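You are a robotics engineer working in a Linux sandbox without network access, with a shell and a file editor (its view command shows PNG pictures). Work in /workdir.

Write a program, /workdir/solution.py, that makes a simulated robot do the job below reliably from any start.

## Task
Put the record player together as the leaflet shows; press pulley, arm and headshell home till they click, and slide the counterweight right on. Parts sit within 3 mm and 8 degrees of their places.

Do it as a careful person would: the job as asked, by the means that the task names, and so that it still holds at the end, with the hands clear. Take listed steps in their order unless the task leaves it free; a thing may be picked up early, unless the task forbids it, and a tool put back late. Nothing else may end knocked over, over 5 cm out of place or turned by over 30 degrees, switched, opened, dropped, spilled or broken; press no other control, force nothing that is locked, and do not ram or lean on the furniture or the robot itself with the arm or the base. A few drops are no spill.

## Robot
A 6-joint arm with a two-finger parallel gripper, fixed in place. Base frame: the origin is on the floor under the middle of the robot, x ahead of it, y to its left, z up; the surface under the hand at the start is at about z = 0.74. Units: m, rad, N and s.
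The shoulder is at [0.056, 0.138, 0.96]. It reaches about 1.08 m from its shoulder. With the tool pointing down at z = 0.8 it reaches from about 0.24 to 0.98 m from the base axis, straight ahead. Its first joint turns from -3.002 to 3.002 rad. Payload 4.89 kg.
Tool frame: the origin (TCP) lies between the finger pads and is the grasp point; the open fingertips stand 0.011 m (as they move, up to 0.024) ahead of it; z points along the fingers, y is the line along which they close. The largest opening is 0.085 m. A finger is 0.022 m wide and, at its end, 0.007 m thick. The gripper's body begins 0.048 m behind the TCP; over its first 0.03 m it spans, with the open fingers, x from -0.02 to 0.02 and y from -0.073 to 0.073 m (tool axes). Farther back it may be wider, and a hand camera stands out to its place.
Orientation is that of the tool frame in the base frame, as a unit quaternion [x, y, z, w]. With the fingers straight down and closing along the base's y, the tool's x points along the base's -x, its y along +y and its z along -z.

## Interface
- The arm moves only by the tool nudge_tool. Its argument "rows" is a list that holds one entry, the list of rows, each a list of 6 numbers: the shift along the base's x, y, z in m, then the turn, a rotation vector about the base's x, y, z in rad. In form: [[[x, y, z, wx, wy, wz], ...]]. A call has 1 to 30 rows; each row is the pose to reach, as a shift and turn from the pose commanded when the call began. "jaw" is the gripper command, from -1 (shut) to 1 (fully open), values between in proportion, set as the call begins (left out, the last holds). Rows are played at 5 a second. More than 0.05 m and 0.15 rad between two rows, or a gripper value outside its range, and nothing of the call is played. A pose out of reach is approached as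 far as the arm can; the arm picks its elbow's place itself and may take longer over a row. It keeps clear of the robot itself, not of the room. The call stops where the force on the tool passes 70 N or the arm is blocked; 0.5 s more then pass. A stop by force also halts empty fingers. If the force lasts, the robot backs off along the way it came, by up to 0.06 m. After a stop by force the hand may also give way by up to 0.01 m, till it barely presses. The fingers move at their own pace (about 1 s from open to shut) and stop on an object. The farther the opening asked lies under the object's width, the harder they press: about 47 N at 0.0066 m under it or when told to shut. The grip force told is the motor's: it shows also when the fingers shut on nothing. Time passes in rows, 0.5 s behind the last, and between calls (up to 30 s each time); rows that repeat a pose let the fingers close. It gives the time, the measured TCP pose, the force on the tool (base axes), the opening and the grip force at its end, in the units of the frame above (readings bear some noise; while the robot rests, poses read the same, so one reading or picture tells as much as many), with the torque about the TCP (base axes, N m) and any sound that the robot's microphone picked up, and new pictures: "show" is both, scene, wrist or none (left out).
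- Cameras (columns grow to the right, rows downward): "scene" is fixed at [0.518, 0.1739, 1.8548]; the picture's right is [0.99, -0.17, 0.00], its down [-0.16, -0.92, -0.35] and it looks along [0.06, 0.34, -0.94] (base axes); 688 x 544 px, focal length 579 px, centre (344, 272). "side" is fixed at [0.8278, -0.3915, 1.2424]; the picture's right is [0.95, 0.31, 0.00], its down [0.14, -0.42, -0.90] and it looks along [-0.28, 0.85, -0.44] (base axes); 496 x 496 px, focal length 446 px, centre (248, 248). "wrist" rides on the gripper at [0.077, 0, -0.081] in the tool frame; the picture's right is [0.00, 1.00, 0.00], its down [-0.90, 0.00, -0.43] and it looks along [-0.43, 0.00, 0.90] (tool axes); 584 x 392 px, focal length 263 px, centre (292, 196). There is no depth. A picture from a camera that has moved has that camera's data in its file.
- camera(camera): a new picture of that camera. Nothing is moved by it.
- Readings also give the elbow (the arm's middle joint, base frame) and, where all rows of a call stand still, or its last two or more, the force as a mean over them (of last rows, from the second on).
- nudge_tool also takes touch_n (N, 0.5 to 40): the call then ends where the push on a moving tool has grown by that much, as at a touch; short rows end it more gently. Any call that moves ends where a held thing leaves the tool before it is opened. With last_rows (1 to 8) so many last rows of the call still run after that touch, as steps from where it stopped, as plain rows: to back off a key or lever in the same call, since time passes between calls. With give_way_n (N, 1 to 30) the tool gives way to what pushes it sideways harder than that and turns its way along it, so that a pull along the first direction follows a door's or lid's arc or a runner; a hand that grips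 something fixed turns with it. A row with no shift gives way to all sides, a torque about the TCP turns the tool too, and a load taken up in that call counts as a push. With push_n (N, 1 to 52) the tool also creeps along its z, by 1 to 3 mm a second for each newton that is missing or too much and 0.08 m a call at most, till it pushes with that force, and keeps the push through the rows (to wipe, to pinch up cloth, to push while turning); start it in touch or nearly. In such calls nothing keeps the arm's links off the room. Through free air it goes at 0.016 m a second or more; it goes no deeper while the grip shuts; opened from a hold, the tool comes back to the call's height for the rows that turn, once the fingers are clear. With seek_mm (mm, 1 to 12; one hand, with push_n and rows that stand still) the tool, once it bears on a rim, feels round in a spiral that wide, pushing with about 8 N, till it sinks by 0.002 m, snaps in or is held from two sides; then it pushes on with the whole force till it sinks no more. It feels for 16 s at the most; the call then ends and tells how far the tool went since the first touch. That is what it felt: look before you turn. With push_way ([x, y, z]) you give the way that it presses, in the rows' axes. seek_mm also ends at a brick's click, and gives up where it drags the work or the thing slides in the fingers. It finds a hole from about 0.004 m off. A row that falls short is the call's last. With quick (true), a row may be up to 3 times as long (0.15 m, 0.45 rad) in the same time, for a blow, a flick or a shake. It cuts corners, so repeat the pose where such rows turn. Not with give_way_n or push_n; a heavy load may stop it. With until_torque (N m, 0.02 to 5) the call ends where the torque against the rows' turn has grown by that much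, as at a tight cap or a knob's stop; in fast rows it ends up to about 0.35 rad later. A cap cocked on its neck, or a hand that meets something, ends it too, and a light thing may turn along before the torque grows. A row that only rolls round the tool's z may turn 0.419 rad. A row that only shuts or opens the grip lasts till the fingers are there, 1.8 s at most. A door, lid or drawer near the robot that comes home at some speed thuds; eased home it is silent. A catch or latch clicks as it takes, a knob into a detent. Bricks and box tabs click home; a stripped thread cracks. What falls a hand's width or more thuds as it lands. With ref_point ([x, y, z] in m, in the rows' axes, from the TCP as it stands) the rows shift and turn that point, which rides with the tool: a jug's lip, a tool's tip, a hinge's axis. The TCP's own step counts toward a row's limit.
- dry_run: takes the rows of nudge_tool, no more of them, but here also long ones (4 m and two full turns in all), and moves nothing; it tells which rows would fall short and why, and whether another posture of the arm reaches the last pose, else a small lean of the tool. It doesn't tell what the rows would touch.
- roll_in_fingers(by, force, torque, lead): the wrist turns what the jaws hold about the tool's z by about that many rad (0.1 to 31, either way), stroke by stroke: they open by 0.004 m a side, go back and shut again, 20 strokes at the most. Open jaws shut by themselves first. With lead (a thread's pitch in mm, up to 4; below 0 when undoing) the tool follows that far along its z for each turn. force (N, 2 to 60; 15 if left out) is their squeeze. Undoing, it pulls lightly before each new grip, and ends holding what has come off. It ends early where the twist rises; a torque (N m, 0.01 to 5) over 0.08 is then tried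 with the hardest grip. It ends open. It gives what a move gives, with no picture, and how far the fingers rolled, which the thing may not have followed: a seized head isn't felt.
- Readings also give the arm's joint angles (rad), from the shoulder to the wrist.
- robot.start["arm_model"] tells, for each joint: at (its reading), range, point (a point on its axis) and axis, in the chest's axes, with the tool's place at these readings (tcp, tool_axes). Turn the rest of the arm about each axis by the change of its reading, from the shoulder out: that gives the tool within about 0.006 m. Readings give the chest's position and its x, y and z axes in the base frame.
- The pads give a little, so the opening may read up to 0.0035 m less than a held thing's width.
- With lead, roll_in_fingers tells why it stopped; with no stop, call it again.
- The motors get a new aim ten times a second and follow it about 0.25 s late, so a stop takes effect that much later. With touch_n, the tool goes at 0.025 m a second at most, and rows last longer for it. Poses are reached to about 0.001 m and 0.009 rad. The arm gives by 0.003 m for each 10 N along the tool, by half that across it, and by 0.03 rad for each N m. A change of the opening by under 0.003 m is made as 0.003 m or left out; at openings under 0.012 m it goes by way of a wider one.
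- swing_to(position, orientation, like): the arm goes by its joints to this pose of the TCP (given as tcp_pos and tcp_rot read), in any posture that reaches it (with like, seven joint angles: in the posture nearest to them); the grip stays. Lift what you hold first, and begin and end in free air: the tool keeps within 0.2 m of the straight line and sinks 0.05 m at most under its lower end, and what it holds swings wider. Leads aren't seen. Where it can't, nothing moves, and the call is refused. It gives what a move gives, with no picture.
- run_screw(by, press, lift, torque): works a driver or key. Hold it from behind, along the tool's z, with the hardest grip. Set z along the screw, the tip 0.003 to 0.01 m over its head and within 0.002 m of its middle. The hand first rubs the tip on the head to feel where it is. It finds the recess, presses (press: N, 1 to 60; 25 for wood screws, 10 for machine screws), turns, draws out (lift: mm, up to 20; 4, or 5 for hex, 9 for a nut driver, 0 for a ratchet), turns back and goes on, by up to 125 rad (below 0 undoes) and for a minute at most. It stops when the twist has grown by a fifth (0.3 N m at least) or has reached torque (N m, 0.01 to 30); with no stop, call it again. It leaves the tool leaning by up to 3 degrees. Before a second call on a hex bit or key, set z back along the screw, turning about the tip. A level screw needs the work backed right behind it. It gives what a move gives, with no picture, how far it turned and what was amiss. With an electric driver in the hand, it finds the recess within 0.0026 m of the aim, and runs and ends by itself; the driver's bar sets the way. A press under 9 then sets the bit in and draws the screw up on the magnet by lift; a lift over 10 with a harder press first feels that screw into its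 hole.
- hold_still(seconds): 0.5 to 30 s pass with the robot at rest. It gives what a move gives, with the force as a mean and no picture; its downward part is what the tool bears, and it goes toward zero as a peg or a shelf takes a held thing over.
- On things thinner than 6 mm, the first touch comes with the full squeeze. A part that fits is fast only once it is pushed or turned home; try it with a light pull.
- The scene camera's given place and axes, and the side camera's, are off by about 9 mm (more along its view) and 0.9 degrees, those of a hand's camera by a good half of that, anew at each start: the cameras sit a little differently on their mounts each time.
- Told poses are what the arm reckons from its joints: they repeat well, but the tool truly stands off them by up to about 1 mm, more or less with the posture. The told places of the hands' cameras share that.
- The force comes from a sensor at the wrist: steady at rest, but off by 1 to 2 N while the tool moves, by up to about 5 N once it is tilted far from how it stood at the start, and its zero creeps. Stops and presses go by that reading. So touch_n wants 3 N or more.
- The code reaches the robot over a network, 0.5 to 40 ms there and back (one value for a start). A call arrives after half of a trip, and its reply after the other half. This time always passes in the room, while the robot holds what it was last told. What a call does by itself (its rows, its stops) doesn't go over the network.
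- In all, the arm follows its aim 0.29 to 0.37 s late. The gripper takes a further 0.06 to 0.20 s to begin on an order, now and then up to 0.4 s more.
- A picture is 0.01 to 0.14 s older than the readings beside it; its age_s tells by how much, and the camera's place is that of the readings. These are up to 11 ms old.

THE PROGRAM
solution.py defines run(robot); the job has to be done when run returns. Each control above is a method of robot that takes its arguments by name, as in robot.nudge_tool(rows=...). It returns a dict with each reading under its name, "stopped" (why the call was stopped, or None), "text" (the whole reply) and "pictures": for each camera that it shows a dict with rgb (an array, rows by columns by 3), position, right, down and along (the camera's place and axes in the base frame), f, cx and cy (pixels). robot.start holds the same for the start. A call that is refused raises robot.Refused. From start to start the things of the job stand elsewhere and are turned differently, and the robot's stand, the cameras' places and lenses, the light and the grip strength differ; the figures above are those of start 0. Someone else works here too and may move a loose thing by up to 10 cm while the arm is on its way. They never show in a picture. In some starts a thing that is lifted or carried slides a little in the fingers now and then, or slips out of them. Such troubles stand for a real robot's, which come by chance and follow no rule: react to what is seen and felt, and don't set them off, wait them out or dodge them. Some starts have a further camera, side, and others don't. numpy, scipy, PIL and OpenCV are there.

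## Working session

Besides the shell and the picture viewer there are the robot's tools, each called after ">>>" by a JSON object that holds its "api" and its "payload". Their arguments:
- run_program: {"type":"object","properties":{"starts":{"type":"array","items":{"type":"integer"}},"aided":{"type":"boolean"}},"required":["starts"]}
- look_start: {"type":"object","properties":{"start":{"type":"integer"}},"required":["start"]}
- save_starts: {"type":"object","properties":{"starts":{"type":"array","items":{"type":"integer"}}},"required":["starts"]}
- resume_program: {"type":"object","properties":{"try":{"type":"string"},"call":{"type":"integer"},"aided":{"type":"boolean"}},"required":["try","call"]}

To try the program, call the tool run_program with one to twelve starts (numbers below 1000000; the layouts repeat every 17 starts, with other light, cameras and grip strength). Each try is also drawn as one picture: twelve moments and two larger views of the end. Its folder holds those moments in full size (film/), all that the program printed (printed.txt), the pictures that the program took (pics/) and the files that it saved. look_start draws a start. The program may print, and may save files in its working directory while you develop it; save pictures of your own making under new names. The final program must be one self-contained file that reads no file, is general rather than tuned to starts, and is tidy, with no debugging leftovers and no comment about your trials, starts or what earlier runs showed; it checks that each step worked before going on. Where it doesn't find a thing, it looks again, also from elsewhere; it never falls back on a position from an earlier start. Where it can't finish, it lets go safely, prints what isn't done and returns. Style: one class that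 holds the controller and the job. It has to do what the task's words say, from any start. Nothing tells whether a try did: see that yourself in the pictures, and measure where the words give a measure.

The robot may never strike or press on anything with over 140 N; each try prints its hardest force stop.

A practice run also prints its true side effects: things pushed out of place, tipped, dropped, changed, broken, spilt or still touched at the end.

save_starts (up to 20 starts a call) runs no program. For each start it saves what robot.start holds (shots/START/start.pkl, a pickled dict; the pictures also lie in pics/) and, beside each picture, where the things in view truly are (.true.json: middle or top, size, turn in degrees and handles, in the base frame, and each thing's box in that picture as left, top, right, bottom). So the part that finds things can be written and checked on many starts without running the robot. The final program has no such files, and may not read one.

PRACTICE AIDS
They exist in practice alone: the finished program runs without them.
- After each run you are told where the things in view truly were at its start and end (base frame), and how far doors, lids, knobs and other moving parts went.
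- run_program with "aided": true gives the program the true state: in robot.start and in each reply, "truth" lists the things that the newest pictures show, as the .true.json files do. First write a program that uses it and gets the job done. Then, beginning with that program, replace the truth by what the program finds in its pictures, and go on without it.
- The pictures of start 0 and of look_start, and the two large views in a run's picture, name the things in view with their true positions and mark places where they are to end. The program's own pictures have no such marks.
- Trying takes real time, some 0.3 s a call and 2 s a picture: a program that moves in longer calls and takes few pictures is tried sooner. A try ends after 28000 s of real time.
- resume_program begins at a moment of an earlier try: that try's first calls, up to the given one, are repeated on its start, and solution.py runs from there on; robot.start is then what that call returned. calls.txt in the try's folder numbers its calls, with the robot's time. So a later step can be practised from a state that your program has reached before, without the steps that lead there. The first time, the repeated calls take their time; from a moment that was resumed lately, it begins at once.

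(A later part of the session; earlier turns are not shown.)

```bash
cd /workdir; wc -l src/*; ls runs | tail -20
```

```text
  208 src/00_head.py
   20 src/10_init.py
  235 src/20_see.py
  241 src/30_search.py
  222 src/40_plan.py
  285 src/50_move.py
  283 src/60_job.py
 1494 total
007_start202
007_start36
007_start54
007_start72
008_start18
009_start18
010_start10
010_start11
010_start5
011_start17
011_start19
011_start20
011_start21
011_start22
011_start27
012_start34
012_start35
012_start40
012_start41
012_start42
```

```bash
cd /workdir; cat src/00_head.py src/10_init.py src/20_see.py
```

```text
"""Puts the record player together with one arm, guided by the wrist camera and by touch.

Every part is described by a few cylinders and boxes. These models are matched to the
pictures to find the parts, to see how they sit in the fingers and to check each step, and
they are the obstacles when grips and moves are chosen. Poses are 4 x 4 matrices in metres;
the tables of dimensions are in millimetres.
"""
import itertools
import re
from types import SimpleNamespace

import cv2
import numpy as np
from scipy.spatial.transform import Rotation

MM = 0.001
DEG = np.pi / 180
X, Y, Z = np.eye(3)


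def unit(v):
    return np.asarray(v, float) / np.linalg.norm(v, axis=-1, keepdims=True)


def shift(x, y=None, z=None):
    """A pure shift, from a vector or from three numbers."""
    pose = np.eye(4)
    pose[:3, 3] = x if y is None else (x, y, z)
    return pose


def turn(rotvec):
    """A pure turn, from a rotation vector."""
    pose = np.eye(4)
    pose[:3, :3] = cv2.Rodrigues(np.asarray(rotvec, float))[0]
    return pose


def inv(pose):
    return np.linalg.inv(pose)


def apply(pose, points):
    return np.asarray(points) @ pose[:3, :3].T + pose[:3, 3]


def twisted(pose, twist):
    """The pose after a shift and a turn about its own origin, both in the outer axes."""
    result = turn(twist[3:]) @ pose
    result[:3, 3] = pose[:3, 3] + twist[:3]
    return result


def twist_between(start, end):
    rotvec = Rotation.from_matrix(end[:3, :3] @ start[:3, :3].T).as_rotvec()
    return np.r_[end[:3, 3] - start[:3, 3], rotvec]


def angle_between(a, b):
    return np.arccos(np.clip(unit(a) @ unit(b), -1, 1))


def aligned(pose, own, way):
    """The pose turned about its origin, as little as can be, so that its axis own lies along way."""
    now = pose[:3, :3] @ own
    axis = np.cross(now, way)
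    if np.linalg.norm(axis) < 1e-9:
        axis = np.cross(now, [0.6, 0.48, 0.64])
    return twisted(pose, np.r_[0, 0, 0, unit(axis) * angle_between(now, way)])


def heading(vector):
    return np.arctan2(vector[1], vector[0])


def post(x, y, low, high, radius, colour, rims=(0, 1)):
    """A cylinder along z; rims names the ends whose rim shows as an edge."""
    return SimpleNamespace(frame=shift(x * MM, y * MM, 0), radius=radius * MM, colour=colour, rims=rims,
                           low=np.array([-radius, -radius, low]) * MM, high=np.array([radius, radius, high]) * MM)


def rod(low, high, radius, colour, rims=(0, 1)):
    """A cylinder on the y axis."""
    solid = post(0, 0, low, high, radius, colour, rims)
    solid.frame = turn(-90 * DEG * X)
    return solid


def block(xs, ys, zs, colour, lean=0):
    low, high = np.array([xs, ys, zs]).T * MM
    return SimpleNamespace(frame=turn(-lean * DEG * X), radius=None, colour=colour, low=low, high=high)


# Places on the plinth, from the middle of its footprint.
MOTOR, IDLER_POST, BEARING, PILLAR, FORK = (-89, 49), (-69.6, 29.6), (-40, 0), (108, 55), (108, -45)
# Platter and mat: radius of the hub, outer radius of the windows, half the width of a spoke.
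WINDOW = (22.1 * MM, 58 * MM, 9.1 * MM)

SOLIDS = {
    "leaflet": [block((-210, 210), (0, 1), (0, 300), "print", lean=27.5)],
    "plinth": [block((-155, 155), (-115, 115), (12, 43), "walnut"),
               post(*BEARING, 45, 58.3, 12, "brass"), post(*BEARING, 58.3, 58.4, 5.2, "black", (1,)),
               post(*MOTOR, 45, 55.5, 16, "metal"), post(*MOTOR, 55.5, 66.7, 1.5, "metal", (1,)),
               post(*IDLER_POST, 45, 61, 6.5, "black"), post(*IDLER_POST, 61, 70, 3, "metal", (1,)),
               post(*PILLAR, 45, 49, 20, "black"), post(*PILLAR, 49, 84.4, 14, "metal"),
               post(*PILLAR, 84.4, 84.5, 5.1, "metal", (1,)), post(*FORK, 45, 96, 4.4, "black", (0,)),
               block((100.5, 115.5), (-49, -41), (96, 99), "black"),
               block((100.5, 103.1), (-49, -41), (99, 105.5), "black"),
               block((112.9, 115.5), (-49, -41), (99, 105.5), "black")],
    "tray": [block((-115, 115), (-150, 150), (0, 9.5), "wood"),
             post(-75, 20, 10, 22, 11, "wood"), post(-75, 20, 22, 22.1, 5.3, "black", (1,)),
             post(75, 75, 10, 24, 12, "wood"), post(75, 75, 24, 24.1, 5.3, "black", (1,)),
             post(75, -25, 10, 34, 4, "wood", ()), block((68, 82), (-29, -21), (34, 44), "wood")],
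    "pulley": [post(0, 0, 0.6, 13.4, 7, "brass"), post(0, 0, 0, 14.1, 6.4, "brass"), post(0, 0, -0.1, 0, 2.9, "black", (0,))],
    "idler": [post(0, 0, 0.4, 7, 20, "black"), post(0, 0, 0, 7.4, 12.6, "metal")],
    "hub": [post(0, 0, 0, 16, 5, "metal", ()), post(0, 0, 16, 26.3, 21, "cream"),
            post(0, 0, 26.3, 52, 3.5, "metal")],
    "platter": [post(0, 0, 0, 10, 94.7, "metal", (1,))],
    "mat": [post(0, 0, 0, 3, 91, "cork", (1,))],
    "weight": [post(0, 0, 0, 14.3, 25.8, "brass"), post(0, 0, 14.3, 24, 11, "brass", ()),
               post(0, 0, 24, 34, 18.9, "brass"), post(0, 0, -0.1, 0, 4.5, "black", (0,))],
    "arm": [post(0, 0, -17, 9.5, 13, "black"), post(0, 0, 9.5, 11.8, 8.1, "metal", (1,)),
            post(0, 0, -31, -17, 4.7, "metal", (0,)), rod(-115.2, -12, 4, "metal", ()),
            rod(-130.3, -115.2, 6.8, "black"), rod(10, 24.2, 8, "black", (1,)), rod(24.2, 56, 4.6, "metal", (1,))],
    "counterweight": [post(0, 0, -9, 9, 14.9, "black"), post(0, 0, -9.1, 9.1, 5, "black")],
    "headshell": [block((-8.7, 8.7), (-44, -6.4), (2.4, 4.8), "black"), block((-8, 8), (-42, -12.3), (-7.8, 2.4), "red"),
                  block((-8, 8), (-42, -12.3), (-12.2, -7.8), "metal"),
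                  block((8.7, 22), (-35.2, -30.3), (3.3, 4.6), "black"),
                  rod(-7.1, 0, 5.5, "metal"), rod(0, 9.3, 3, "brass", (1,))],
}
SPOKED = ("platter", "mat")
ROUND = ("pulley", "idler", "hub", "weight", "counterweight")
# The leans about its own y, in degrees, in which a part can lie; the usual one comes first.
POSTURES = {"pulley": (0, 90, 180), "idler": (0, 20), "hub": (0, 45, 122), "weight": (0, 17, 105, 180),
            "counterweight": (90, 0), "arm": (90, -90, 0, 180), "headshell": (0, 90, -90, 180)}

# Log of red over green, of green over blue, and of green, each less the table's; then their spreads.
PAINTS = {"table": (0, 0, -0.04, 0.025, 0.035, 0.2), "wood": (0.26, 0.44, -0.05, 0.045, 0.09, 0.3),
          "walnut": (0.37, 0.27, -0.77, 0.08, 0.11, 0.25), "cork": (0.38, 0.54, -0.34, 0.035, 0.06, 0.2),
          "brass": (0.34, 0.85, -0.4, 0.09, 0.19, 0.35), "cream": (0.03, 0.1, 0.34, 0.025, 0.035, 0.15),
          "metal": (0.04, 0.06, 0, 0.04, 0.06, 0.35), "black": (0.08, 0.12, -1.25, 0.12, 0.2, 0.35),
          "red": (0.97, 0.48, -1.2, 0.25, 0.15, 0.4)}
PAINT = {colour: index for index, colour in enumerate(PAINTS)}
PAINT["print"] = len(PAINTS)
# The table's height and the ranges of x and y that are searched.
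TABLE, WORKSPACE = 0.74, ((-0.2, 1.25), (-0.9, 1.1))
# The likeness at which a part is believed, and that at which no better fit is sought.
LIKENESS, SURE = 0.55, 0.7
# The height of the peg stand under platter and mat.
STAND = 0.03
# Where the tray holds parts.
HOLDERS = {"idler": shift(-0.075, -0.055, 0.019), "counterweight": shift(0, 0.1, 0.026) @ turn(-90 * DEG * X),
           "headshell": shift(0, -0.04, 0.022), "arm": shift(0.075, 0.075, 0.041)}


def seat(on, pose, way, entry, mouth, short=0, clicks=False):
    """Where a part belongs on another, the way in and its length, how far before the part's
    final origin the two first meet, and how far short of the end the part may be let go."""
    return SimpleNamespace(on=on, pose=pose, way=way, entry=entry * MM, mouth=mouth * MM, short=short * MM, clicks=clicks)


def on_plinth(place, height):
    return shift(np.array([*place, height]) * MM)


# The steps, in the leaflet's order.
SEATS = {"pulley": seat("plinth", on_plinth(MOTOR, 58), -Z, 9.5, 9.5, short=4.5, clicks=True),
         "idler": seat("plinth", on_plinth(IDLER_POST, 62), -Z, 9, 9),
         "hub": seat("plinth", on_plinth(BEARING, 46.5), -Z, 12.5, 12.5),
         "platter": seat("plinth", on_plinth(BEARING, 74), -Z, 27, 27),
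         "mat": seat("plinth", on_plinth(BEARING, 84), -Z, 17, 17, short=3),
         "weight": seat("plinth", on_plinth(BEARING, 87), -Z, 14, 14),
         "arm": seat("plinth", on_plinth(PILLAR, 104), -Z, 13, -19, short=3, clicks=True),
         "counterweight": seat("arm", shift(0, 33.2 * MM, 0) @ turn(-90 * DEG * X), -Y, 32, 10),
         "headshell": seat("arm", shift(0, -130.3 * MM, 0), Y, 10, 0, clicks=True)}


def handle(frame, low, high, width, spins=(0,)):
    """A line along the frame's z on which pads close, along the frame's y turned by one of the spins."""
    return SimpleNamespace(frame=frame @ shift(0, 0, (low + high) / 2 * MM), length=(high - low) * MM, width=width * MM, spins=spins)


UPRIGHT, LENGTHWISE, ACROSS_SPOKES = np.eye(4), turn(-90 * DEG * X), turn(45 * DEG * Z)
HANDLES = {"pulley": [handle(UPRIGHT, 0, 13.5, 14)], "idler": [handle(UPRIGHT, 0.5, 7, 40)],
           "hub": [handle(UPRIGHT, 16, 26, 42)], "platter": [handle(ACROSS_SPOKES, 0, 10, 47.8)],
           "mat": [handle(ACROSS_SPOKES, 0, 3, 47.8)],
           "weight": [handle(UPRIGHT, 24, 33.5, 37.8), handle(UPRIGHT, 0, 14, 51.6)],
           "arm": [handle(UPRIGHT, -17, 9.5, 26, (90, 270)), handle(LENGTHWISE, 26, 56, 9.2, range(0, 360, 15)),
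                   handle(LENGTHWISE, -50, -15, 8, range(0, 360, 15))],
           "counterweight": [handle(UPRIGHT, -9, 9, 30)],
           "headshell": [handle(LENGTHWISE @ shift(0, -2 * MM, 0), -29, -7, 17.4, (90, 270))]}

# The tool with its fingers down and the camera toward the robot; half a pad's width; the widest opening.
DOWN, PAD, OPEN = turn(180 * DEG * Y), 0.011, 0.085
# A grip on a rod thinner than this bears little twist.
THIN = 0.012


class Setback(Exception):
    """Something did not go as planned; the step is begun anew."""


class Impasse(Setback):
    """A setback that another try is unlikely to mend."""


# The camera's place and line of sight in the tool frame.
LENS, GAZE = np.array([0.077, 0, -0.081]), unit([-0.43, 0, 0.9])
    """The controller and the job."""

    def __init__(self, robot):
        self.robot = robot
        self.shoulder = np.add(robot.start["chest position"], robot.start["arm_model"]["point"][0])
        self.models = {name: self.build_model(name) for name in SOLIDS}
        self.hands, self.grip_lists = {}, {}
        # The camera: its correction on the hand and the table's tint in its pictures.
        self.mount, self.calibrated, self.grey = np.eye(4), False, np.zeros(3)
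        # The scene: the table, the things on it, and those that need another look.
        self.table, self.table_top, self.bare = TABLE, None, None
        self.poses, self.doubted = {}, set()
        # The job: parts that are home, that were taken to their seats, that fell and that clicked.
        self.done, self.brought, self.dropped, self.clicked = [], set(), set(), set()
        # The step: the part that is being pushed in, presses on it so far, and tool poses that failed.
        self.fitting, self.presses, self.shunned = None, 0, []
        # The hand: what it holds, how wide that is, the tool pose in that part's frame, and the last readings.
        self.held = self.held_width = self.grip = None
        self.tool = self.width = self.force = None
        self.note(robot.start)
    # ------------------------------------------------------------------ models

    def build_model(self, name):
        """Samples the sharp edges and the surface of a part."""
        edges, skin = [], []
        solids = SOLIDS[name]

        def arc(frame, radius, z, first=0.0, last=2 * np.pi):
            count = int(np.clip((last - first) * radius / MM, 6, 150))
            a = first + (np.arange(count) + 0.5) / count * (last - first)
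            points = np.c_[radius * np.cos(a), radius * np.sin(a), np.full(count, z)]
            edges.append(np.c_[apply(frame, points), np.c_[-np.sin(a), np.cos(a), 0 * a] @ frame[:3, :3].T])

        for solid in solids:
            if solid.radius:
                for end in solid.rims:
                    arc(solid.frame, solid.radius, (solid.low, solid.high)[end][2])
            else:
                corners = np.array(list(itertools.product(*zip(solid.low, solid.high))))
                edges += [self.line(*apply(solid.frame, ends)) for ends in itertools.combinations(corners, 2)
                          if np.not_equal(*ends).sum() == 1]
            skin.append(self.surface(solid, np.clip(np.median(solid.high - solid.low) / 12, 3 * MM, 9 * MM)))
        if name in SPOKED:
            inner, outer, half = WINDOW
            top = solids[0].high[2]
            for quarter in range(4):
                frame = turn(quarter * 90 * DEG * Z)
                for radius in (inner, outer):
                    arc(frame, radius, top, np.arcsin(half / radius), np.arccos(half / radius))
                for side in (half, -half):
                    ends = [(np.sqrt(radius ** 2 - half ** 2), side, top) for radius in (inner, outer)]
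                    edges.append(self.line(*apply(frame, ends)))
        skin = np.vstack(skin)
        if name in SPOKED:
            skin = skin[self.window_depth(skin) < 0]
        return SimpleNamespace(edges=np.vstack(edges), skin=skin, middle=(skin.min(0) + skin.max(0)) / 2,
                               size=np.linalg.norm(np.ptp(skin, axis=0)))

    @staticmethod
    def line(a, b):
        """Points between a and b, each with the line's direction."""
        count = int(np.clip(np.linalg.norm(b - a) / (1.2 * MM), 2, 70))
        share = (np.arange(count) + 1.0) / (count + 1)
        return np.c_[a + share[:, None] * (b - a), np.tile(unit(b - a), (count, 1))]

    @staticmethod
    def surface(solid, step):
        """Points spread over a solid's surface."""
        axes = [np.linspace(a, b, int(np.ceil((b - a) / step)) + 1) for a, b in zip(solid.low, solid.high)]
        if not solid.radius:
            grid = np.stack(np.meshgrid(*axes), -1).reshape(-1, 3)
            return apply(solid.frame, grid[((grid == solid.low) | (grid == solid.high)).any(1)])
        points = []
        for radius in np.arange(solid.radius, 0, -step):
            a = np.linspace(0, 2 * np.pi, 4 * max(2, int(2 * radius / step)), endpoint=False)
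            for z in axes[2] if radius == solid.radius else axes[2][[0, -1]]:
                points.append(np.c_[radius * np.cos(a), radius * np.sin(a), np.full(len(a), z)])
        return apply(solid.frame, np.vstack(points))

    @staticmethod
    def window_depth(points):
        """How far points lie within a window of the platter or the mat."""
        inner, outer, half = WINDOW
        radius = np.hypot(points[..., 0], points[..., 1])
        return np.minimum(np.minimum(radius - inner, outer - radius), np.abs(points[..., :2]).min(-1) - half)

    def cast(self, name, eye, rays):
        """Depth at which each ray from eye first meets the part (all in its frame), and the solid met."""
        depth, which = np.full(len(rays), np.inf), np.full(len(rays), -1)
        for index, solid in enumerate(SOLIDS[name]):
            start = (eye - solid.frame[:3, 3]) @ solid.frame[:3, :3]
            way = np.asarray(rays) @ solid.frame[:3, :3] + 1e-12
            low, high = (solid.low + 2e-5 - start) / way, (solid.high - 2e-5 - start) / way
            enter, leave = np.minimum(low, high).max(1), np.maximum(low, high).min(1)
            if solid.radius:
                a, b = way[:, 0] ** 2 + way[:, 1] ** 2, way[:, :2] @ start[:2]
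                square = b * b - a * (start[:2] @ start[:2] - (solid.radius - 6e-5) ** 2)
                root = np.sqrt(np.maximum(square, 0))
                enter, leave = np.maximum(enter, (-b - root) / a), np.minimum(leave, (-b + root) / a)
            hit = (enter < leave) & (enter > 0) & (enter < depth)
            if name in SPOKED:
                hit &= self.window_depth(start + enter[:, None] * way) < 0
            depth[hit], which[hit] = enter[hit], index
        return depth, which

    def riders(self, name, pose):
        """The finished parts that sit on this one, with their poses."""
        poses = {name: pose}
        for other in self.done:
            if SEATS[other].on in poses and other != name:
                poses[other] = poses[SEATS[other].on] @ SEATS[other].pose
        return list(poses.items())[1:]

    def in_sight(self, name, pose, eye, points):
        """Which points are not hidden from the eye by the parts that sit on this one."""
        shown = np.ones(len(points), bool)
        for other, other_pose in self.riders(name, pose):
            other_eye = apply(inv(other_pose), eye)
            shown &= self.cast(other, other_eye, apply(inv(other_pose), points) - other_eye)[0] > 0.995
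        return shown

    def outline(self, name, pose, view, stride=1):
        """The part's visible edge points: in the base frame, in the picture, and their normals there."""
        camera = self.camera_pose(view)
        eye = apply(inv(pose), camera[:3, 3])
        edges = [self.models[name].edges]
        for solid in SOLIDS[name]:
            if solid.radius and solid.high[2] - solid.low[2] > 2.5 * MM:
                seen_from = apply(inv(solid.frame), eye)
                spread = np.arccos(min(1.0, solid.radius / (np.hypot(*seen_from[:2]) + 1e-9)))
                for a in heading(seen_from) + np.array([spread, -spread]) if spread else ():
                    ends = [(solid.radius * np.cos(a), solid.radius * np.sin(a), end[2]) for end in (solid.low, solid.high)]
                    edges.append(self.line(*apply(solid.frame, ends)))
        edges = np.vstack(edges)[::stride]
        points = apply(pose, edges[:, :3])
        shown = self.cast(name, eye, edges[:, :3] - eye)[0] > 0.998
        shown &= self.in_sight(name, pose, camera[:3, 3], points)
        shown &= (points - camera[:3, 3]) @ camera[:3, 2] > 0.02
        points, tangents = points[shown], edges[shown, 3:] @ pose[:3, :3].T
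        pixels = self.project(view, points)
        along = self.project(view, points + 1e-4 * tangents) - pixels + 1e-12
        return points, pixels, unit(along[:, ::-1] * [-1, 1])

    # ------------------------------------------------------------------ pictures

    def camera_pose(self, view):
        return shift(view.slack) @ view.told @ self.mount

    def project(self, view, points):
        local = apply(inv(self.camera_pose(view)), points)
        return local[..., :2] / np.maximum(local[..., 2:], 0.005) * view.focal + view.centre

    def rays(self, view, pixels):
        pixels = np.asarray(pixels, float)
        local = np.concatenate([(pixels - view.centre) / view.focal, np.ones(pixels.shape[:-1] + (1,))], -1)
        return local @ self.camera_pose(view)[:3, :3].T

    def onto_level(self, view, pixels, height):
        eye, rays = self.camera_pose(view)[:3, 3], self.rays(view, pixels)
        return eye + rays * (height - eye[2]) / np.minimum(rays[..., 2:], -1e-3)

    @staticmethod
    def usable(view, pixels):
        """Which pixels lie in the picture and are not covered by the gripper."""
        column, row = np.rint(pixels).astype(int).T
        height, width = view.free.shape
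        return view.free[row.clip(0, height - 1), column.clip(0, width - 1)]

    @staticmethod
    def nearest_edges(view, pixels, normals, reach):
        """Offset along each normal to the best edge within reach, and that edge's strength."""
        steps = np.arange(-reach - 1, reach + 1.01, 0.25)
        profile = 0
        for aside in (-1, 0, 1):
            at = (pixels + aside * normals[:, ::-1] * [-1, 1])[:, None] + steps[:, None] * normals[:, None]
            profile = profile + cv2.remap(view.image, at.astype(np.float32), None, cv2.INTER_CUBIC) / 3
        slope, steps = np.linalg.norm(profile[:, 4:] - profile[:, :-4], axis=2), steps[3:-3]
        before, here, after = slope[:, :-2], slope[:, 1:-1], slope[:, 2:]
        merit = np.where((here >= before) & (here > after) & (here > 3),
                         np.sqrt(here) * np.exp(-0.85 * (steps / reach) ** 2), 0)
        best = np.arange(len(pixels)), merit.argmax(1)
        bend = np.minimum(before[best] - 2 * here[best] + after[best], -1e-6)
        offsets = steps[best[1]] + 0.125 * np.clip((before[best] - after[best]) / bend, -1, 1)
        return offsets, np.where(merit[best] > 0, np.minimum(here[best] / 12, 1), 0)

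    def edge_terms(self, name, pose, view, reach):
        """Matched edge points: their pixel offsets, strengths, and how each moves with the part."""
        points, pixels, normals = self.outline(name, pose, view)
        keep = self.usable(view, pixels)
        points, pixels, normals = points[keep], pixels[keep], normals[keep]
        if not len(points):
            return points, np.zeros(0), np.zeros(0), np.zeros((0, 3))
        offsets, strengths = self.nearest_edges(view, pixels, normals, reach)
        camera = self.camera_pose(view)
        depth = (points - camera[:3, 3]) @ camera[:3, 2]
        gain = np.c_[normals * view.focal, -((pixels - view.centre) * normals).sum(1)] / depth[:, None]
        return points, offsets, strengths, gain @ camera[:3, :3].T

    @staticmethod
    def robust_step(jacobian, offsets, strengths, reach, stiffness, strain):
        """One least-squares step that discounts stray edges and is drawn toward a prior."""
        step = np.zeros(jacobian.shape[1])
        for _ in range(6):
            weights = strengths / (1 + ((offsets - jacobian @ step) / max(0.35, reach / 4)) ** 2)
            step = np.linalg.solve(jacobian.T @ (weights[:, None] * jacobian) + stiffness,
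                                   jacobian.T @ (weights * offsets) - stiffness @ strain)
        return step

    def refine(self, name, pose, views, doubt, reaches=(5, 3.5, 2.5, 2, 1.5, 1.5), about=None):
        """Fits the part's edges to the pictures, chiefly near the frame about; doubt is how far its six freedoms may go."""
        prior = frame = shift(apply(pose, self.models[name].middle)) if about is None else about
        offset, both = inv(frame) @ pose, np.kron(np.eye(2), frame[:3, :3])
        stiffness = both @ np.diag(1 / np.square(doubt)) @ both.T
        for reach in reaches:
            terms = [self.edge_terms(name, frame @ offset, view, reach) for view in views]
            points, offsets, strengths, gain = (np.concatenate(column) for column in zip(*terms))
            levers = points - frame[:3, 3]
            if about is not None:
                strengths = strengths / (1 + np.square(levers / 0.1).sum(1))
            step = self.robust_step(np.c_[gain, np.cross(levers, gain)], offsets, strengths, reach, stiffness, twist_between(prior, frame))
            frame = twisted(frame, step)
        return frame @ offset

    def agreement(self, name, pose, views):
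        """The share of the part's visible edges that lie right on edges of the pictures."""
        terms = [self.edge_terms(name, pose, view, 1.5) for view in views]
        offsets, strengths = (np.concatenate([term[index] for term in terms]) for index in (1, 2))
        return (((abs(offsets) < 0.7) * strengths).sum() + 10) / (len(offsets) + 15)

    def calibrate(self, plinth, sightings, views):
        """Finds how the camera really sits on the hand, from the plinth's seeming pose in views from all round."""
        count = len(views)
        doubt = np.r_[[0.05] * 3, 0.001, 0.001, 0.2, [0.008] * 3, [0.015] * 3, [0.0002] * 3 * count]
        for reach in (6, 5, 4, 3, 2, 1.5, 1.5, 1.5):
            terms = []
            for index, view in enumerate(views):
                points, offsets, strengths, gain = self.edge_terms("plinth", plinth, view, reach)
                if reach == 6:
                    offsets = (gain * (apply(sightings[index] @ inv(plinth), points) - points)).sum(1)
                    strengths = np.ones(len(points))
                camera = self.camera_pose(view)
                jacobian = np.zeros((len(points), len(doubt)))
                jacobian[:, :6] = np.c_[gain, np.cross(points - plinth[:3, 3], gain)]
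                jacobian[:, 6:9] = -gain @ view.told[:3, :3]
                jacobian[:, 9:12] = -np.cross(points - camera[:3, 3], gain) @ view.told[:3, :3]
                jacobian[:, 12 + 3 * index:15 + 3 * index] = -gain
                terms.append((jacobian, offsets, strengths))
            strain = np.r_[np.zeros(3), np.cross(Z, plinth[:3, 2]), twist_between(np.eye(4), self.mount),
                           np.ravel([view.slack for view in views])]
            step = self.robust_step(*(np.concatenate(column) for column in zip(*terms)), reach,
                                    np.diag(1 / doubt ** 2), strain)
            plinth, self.mount = twisted(plinth, step[:6]), twisted(self.mount, step[6:12])
            for view, slack in zip(views, step[12:].reshape(-1, 3)):
                view.slack = view.slack + slack
        return plinth
```

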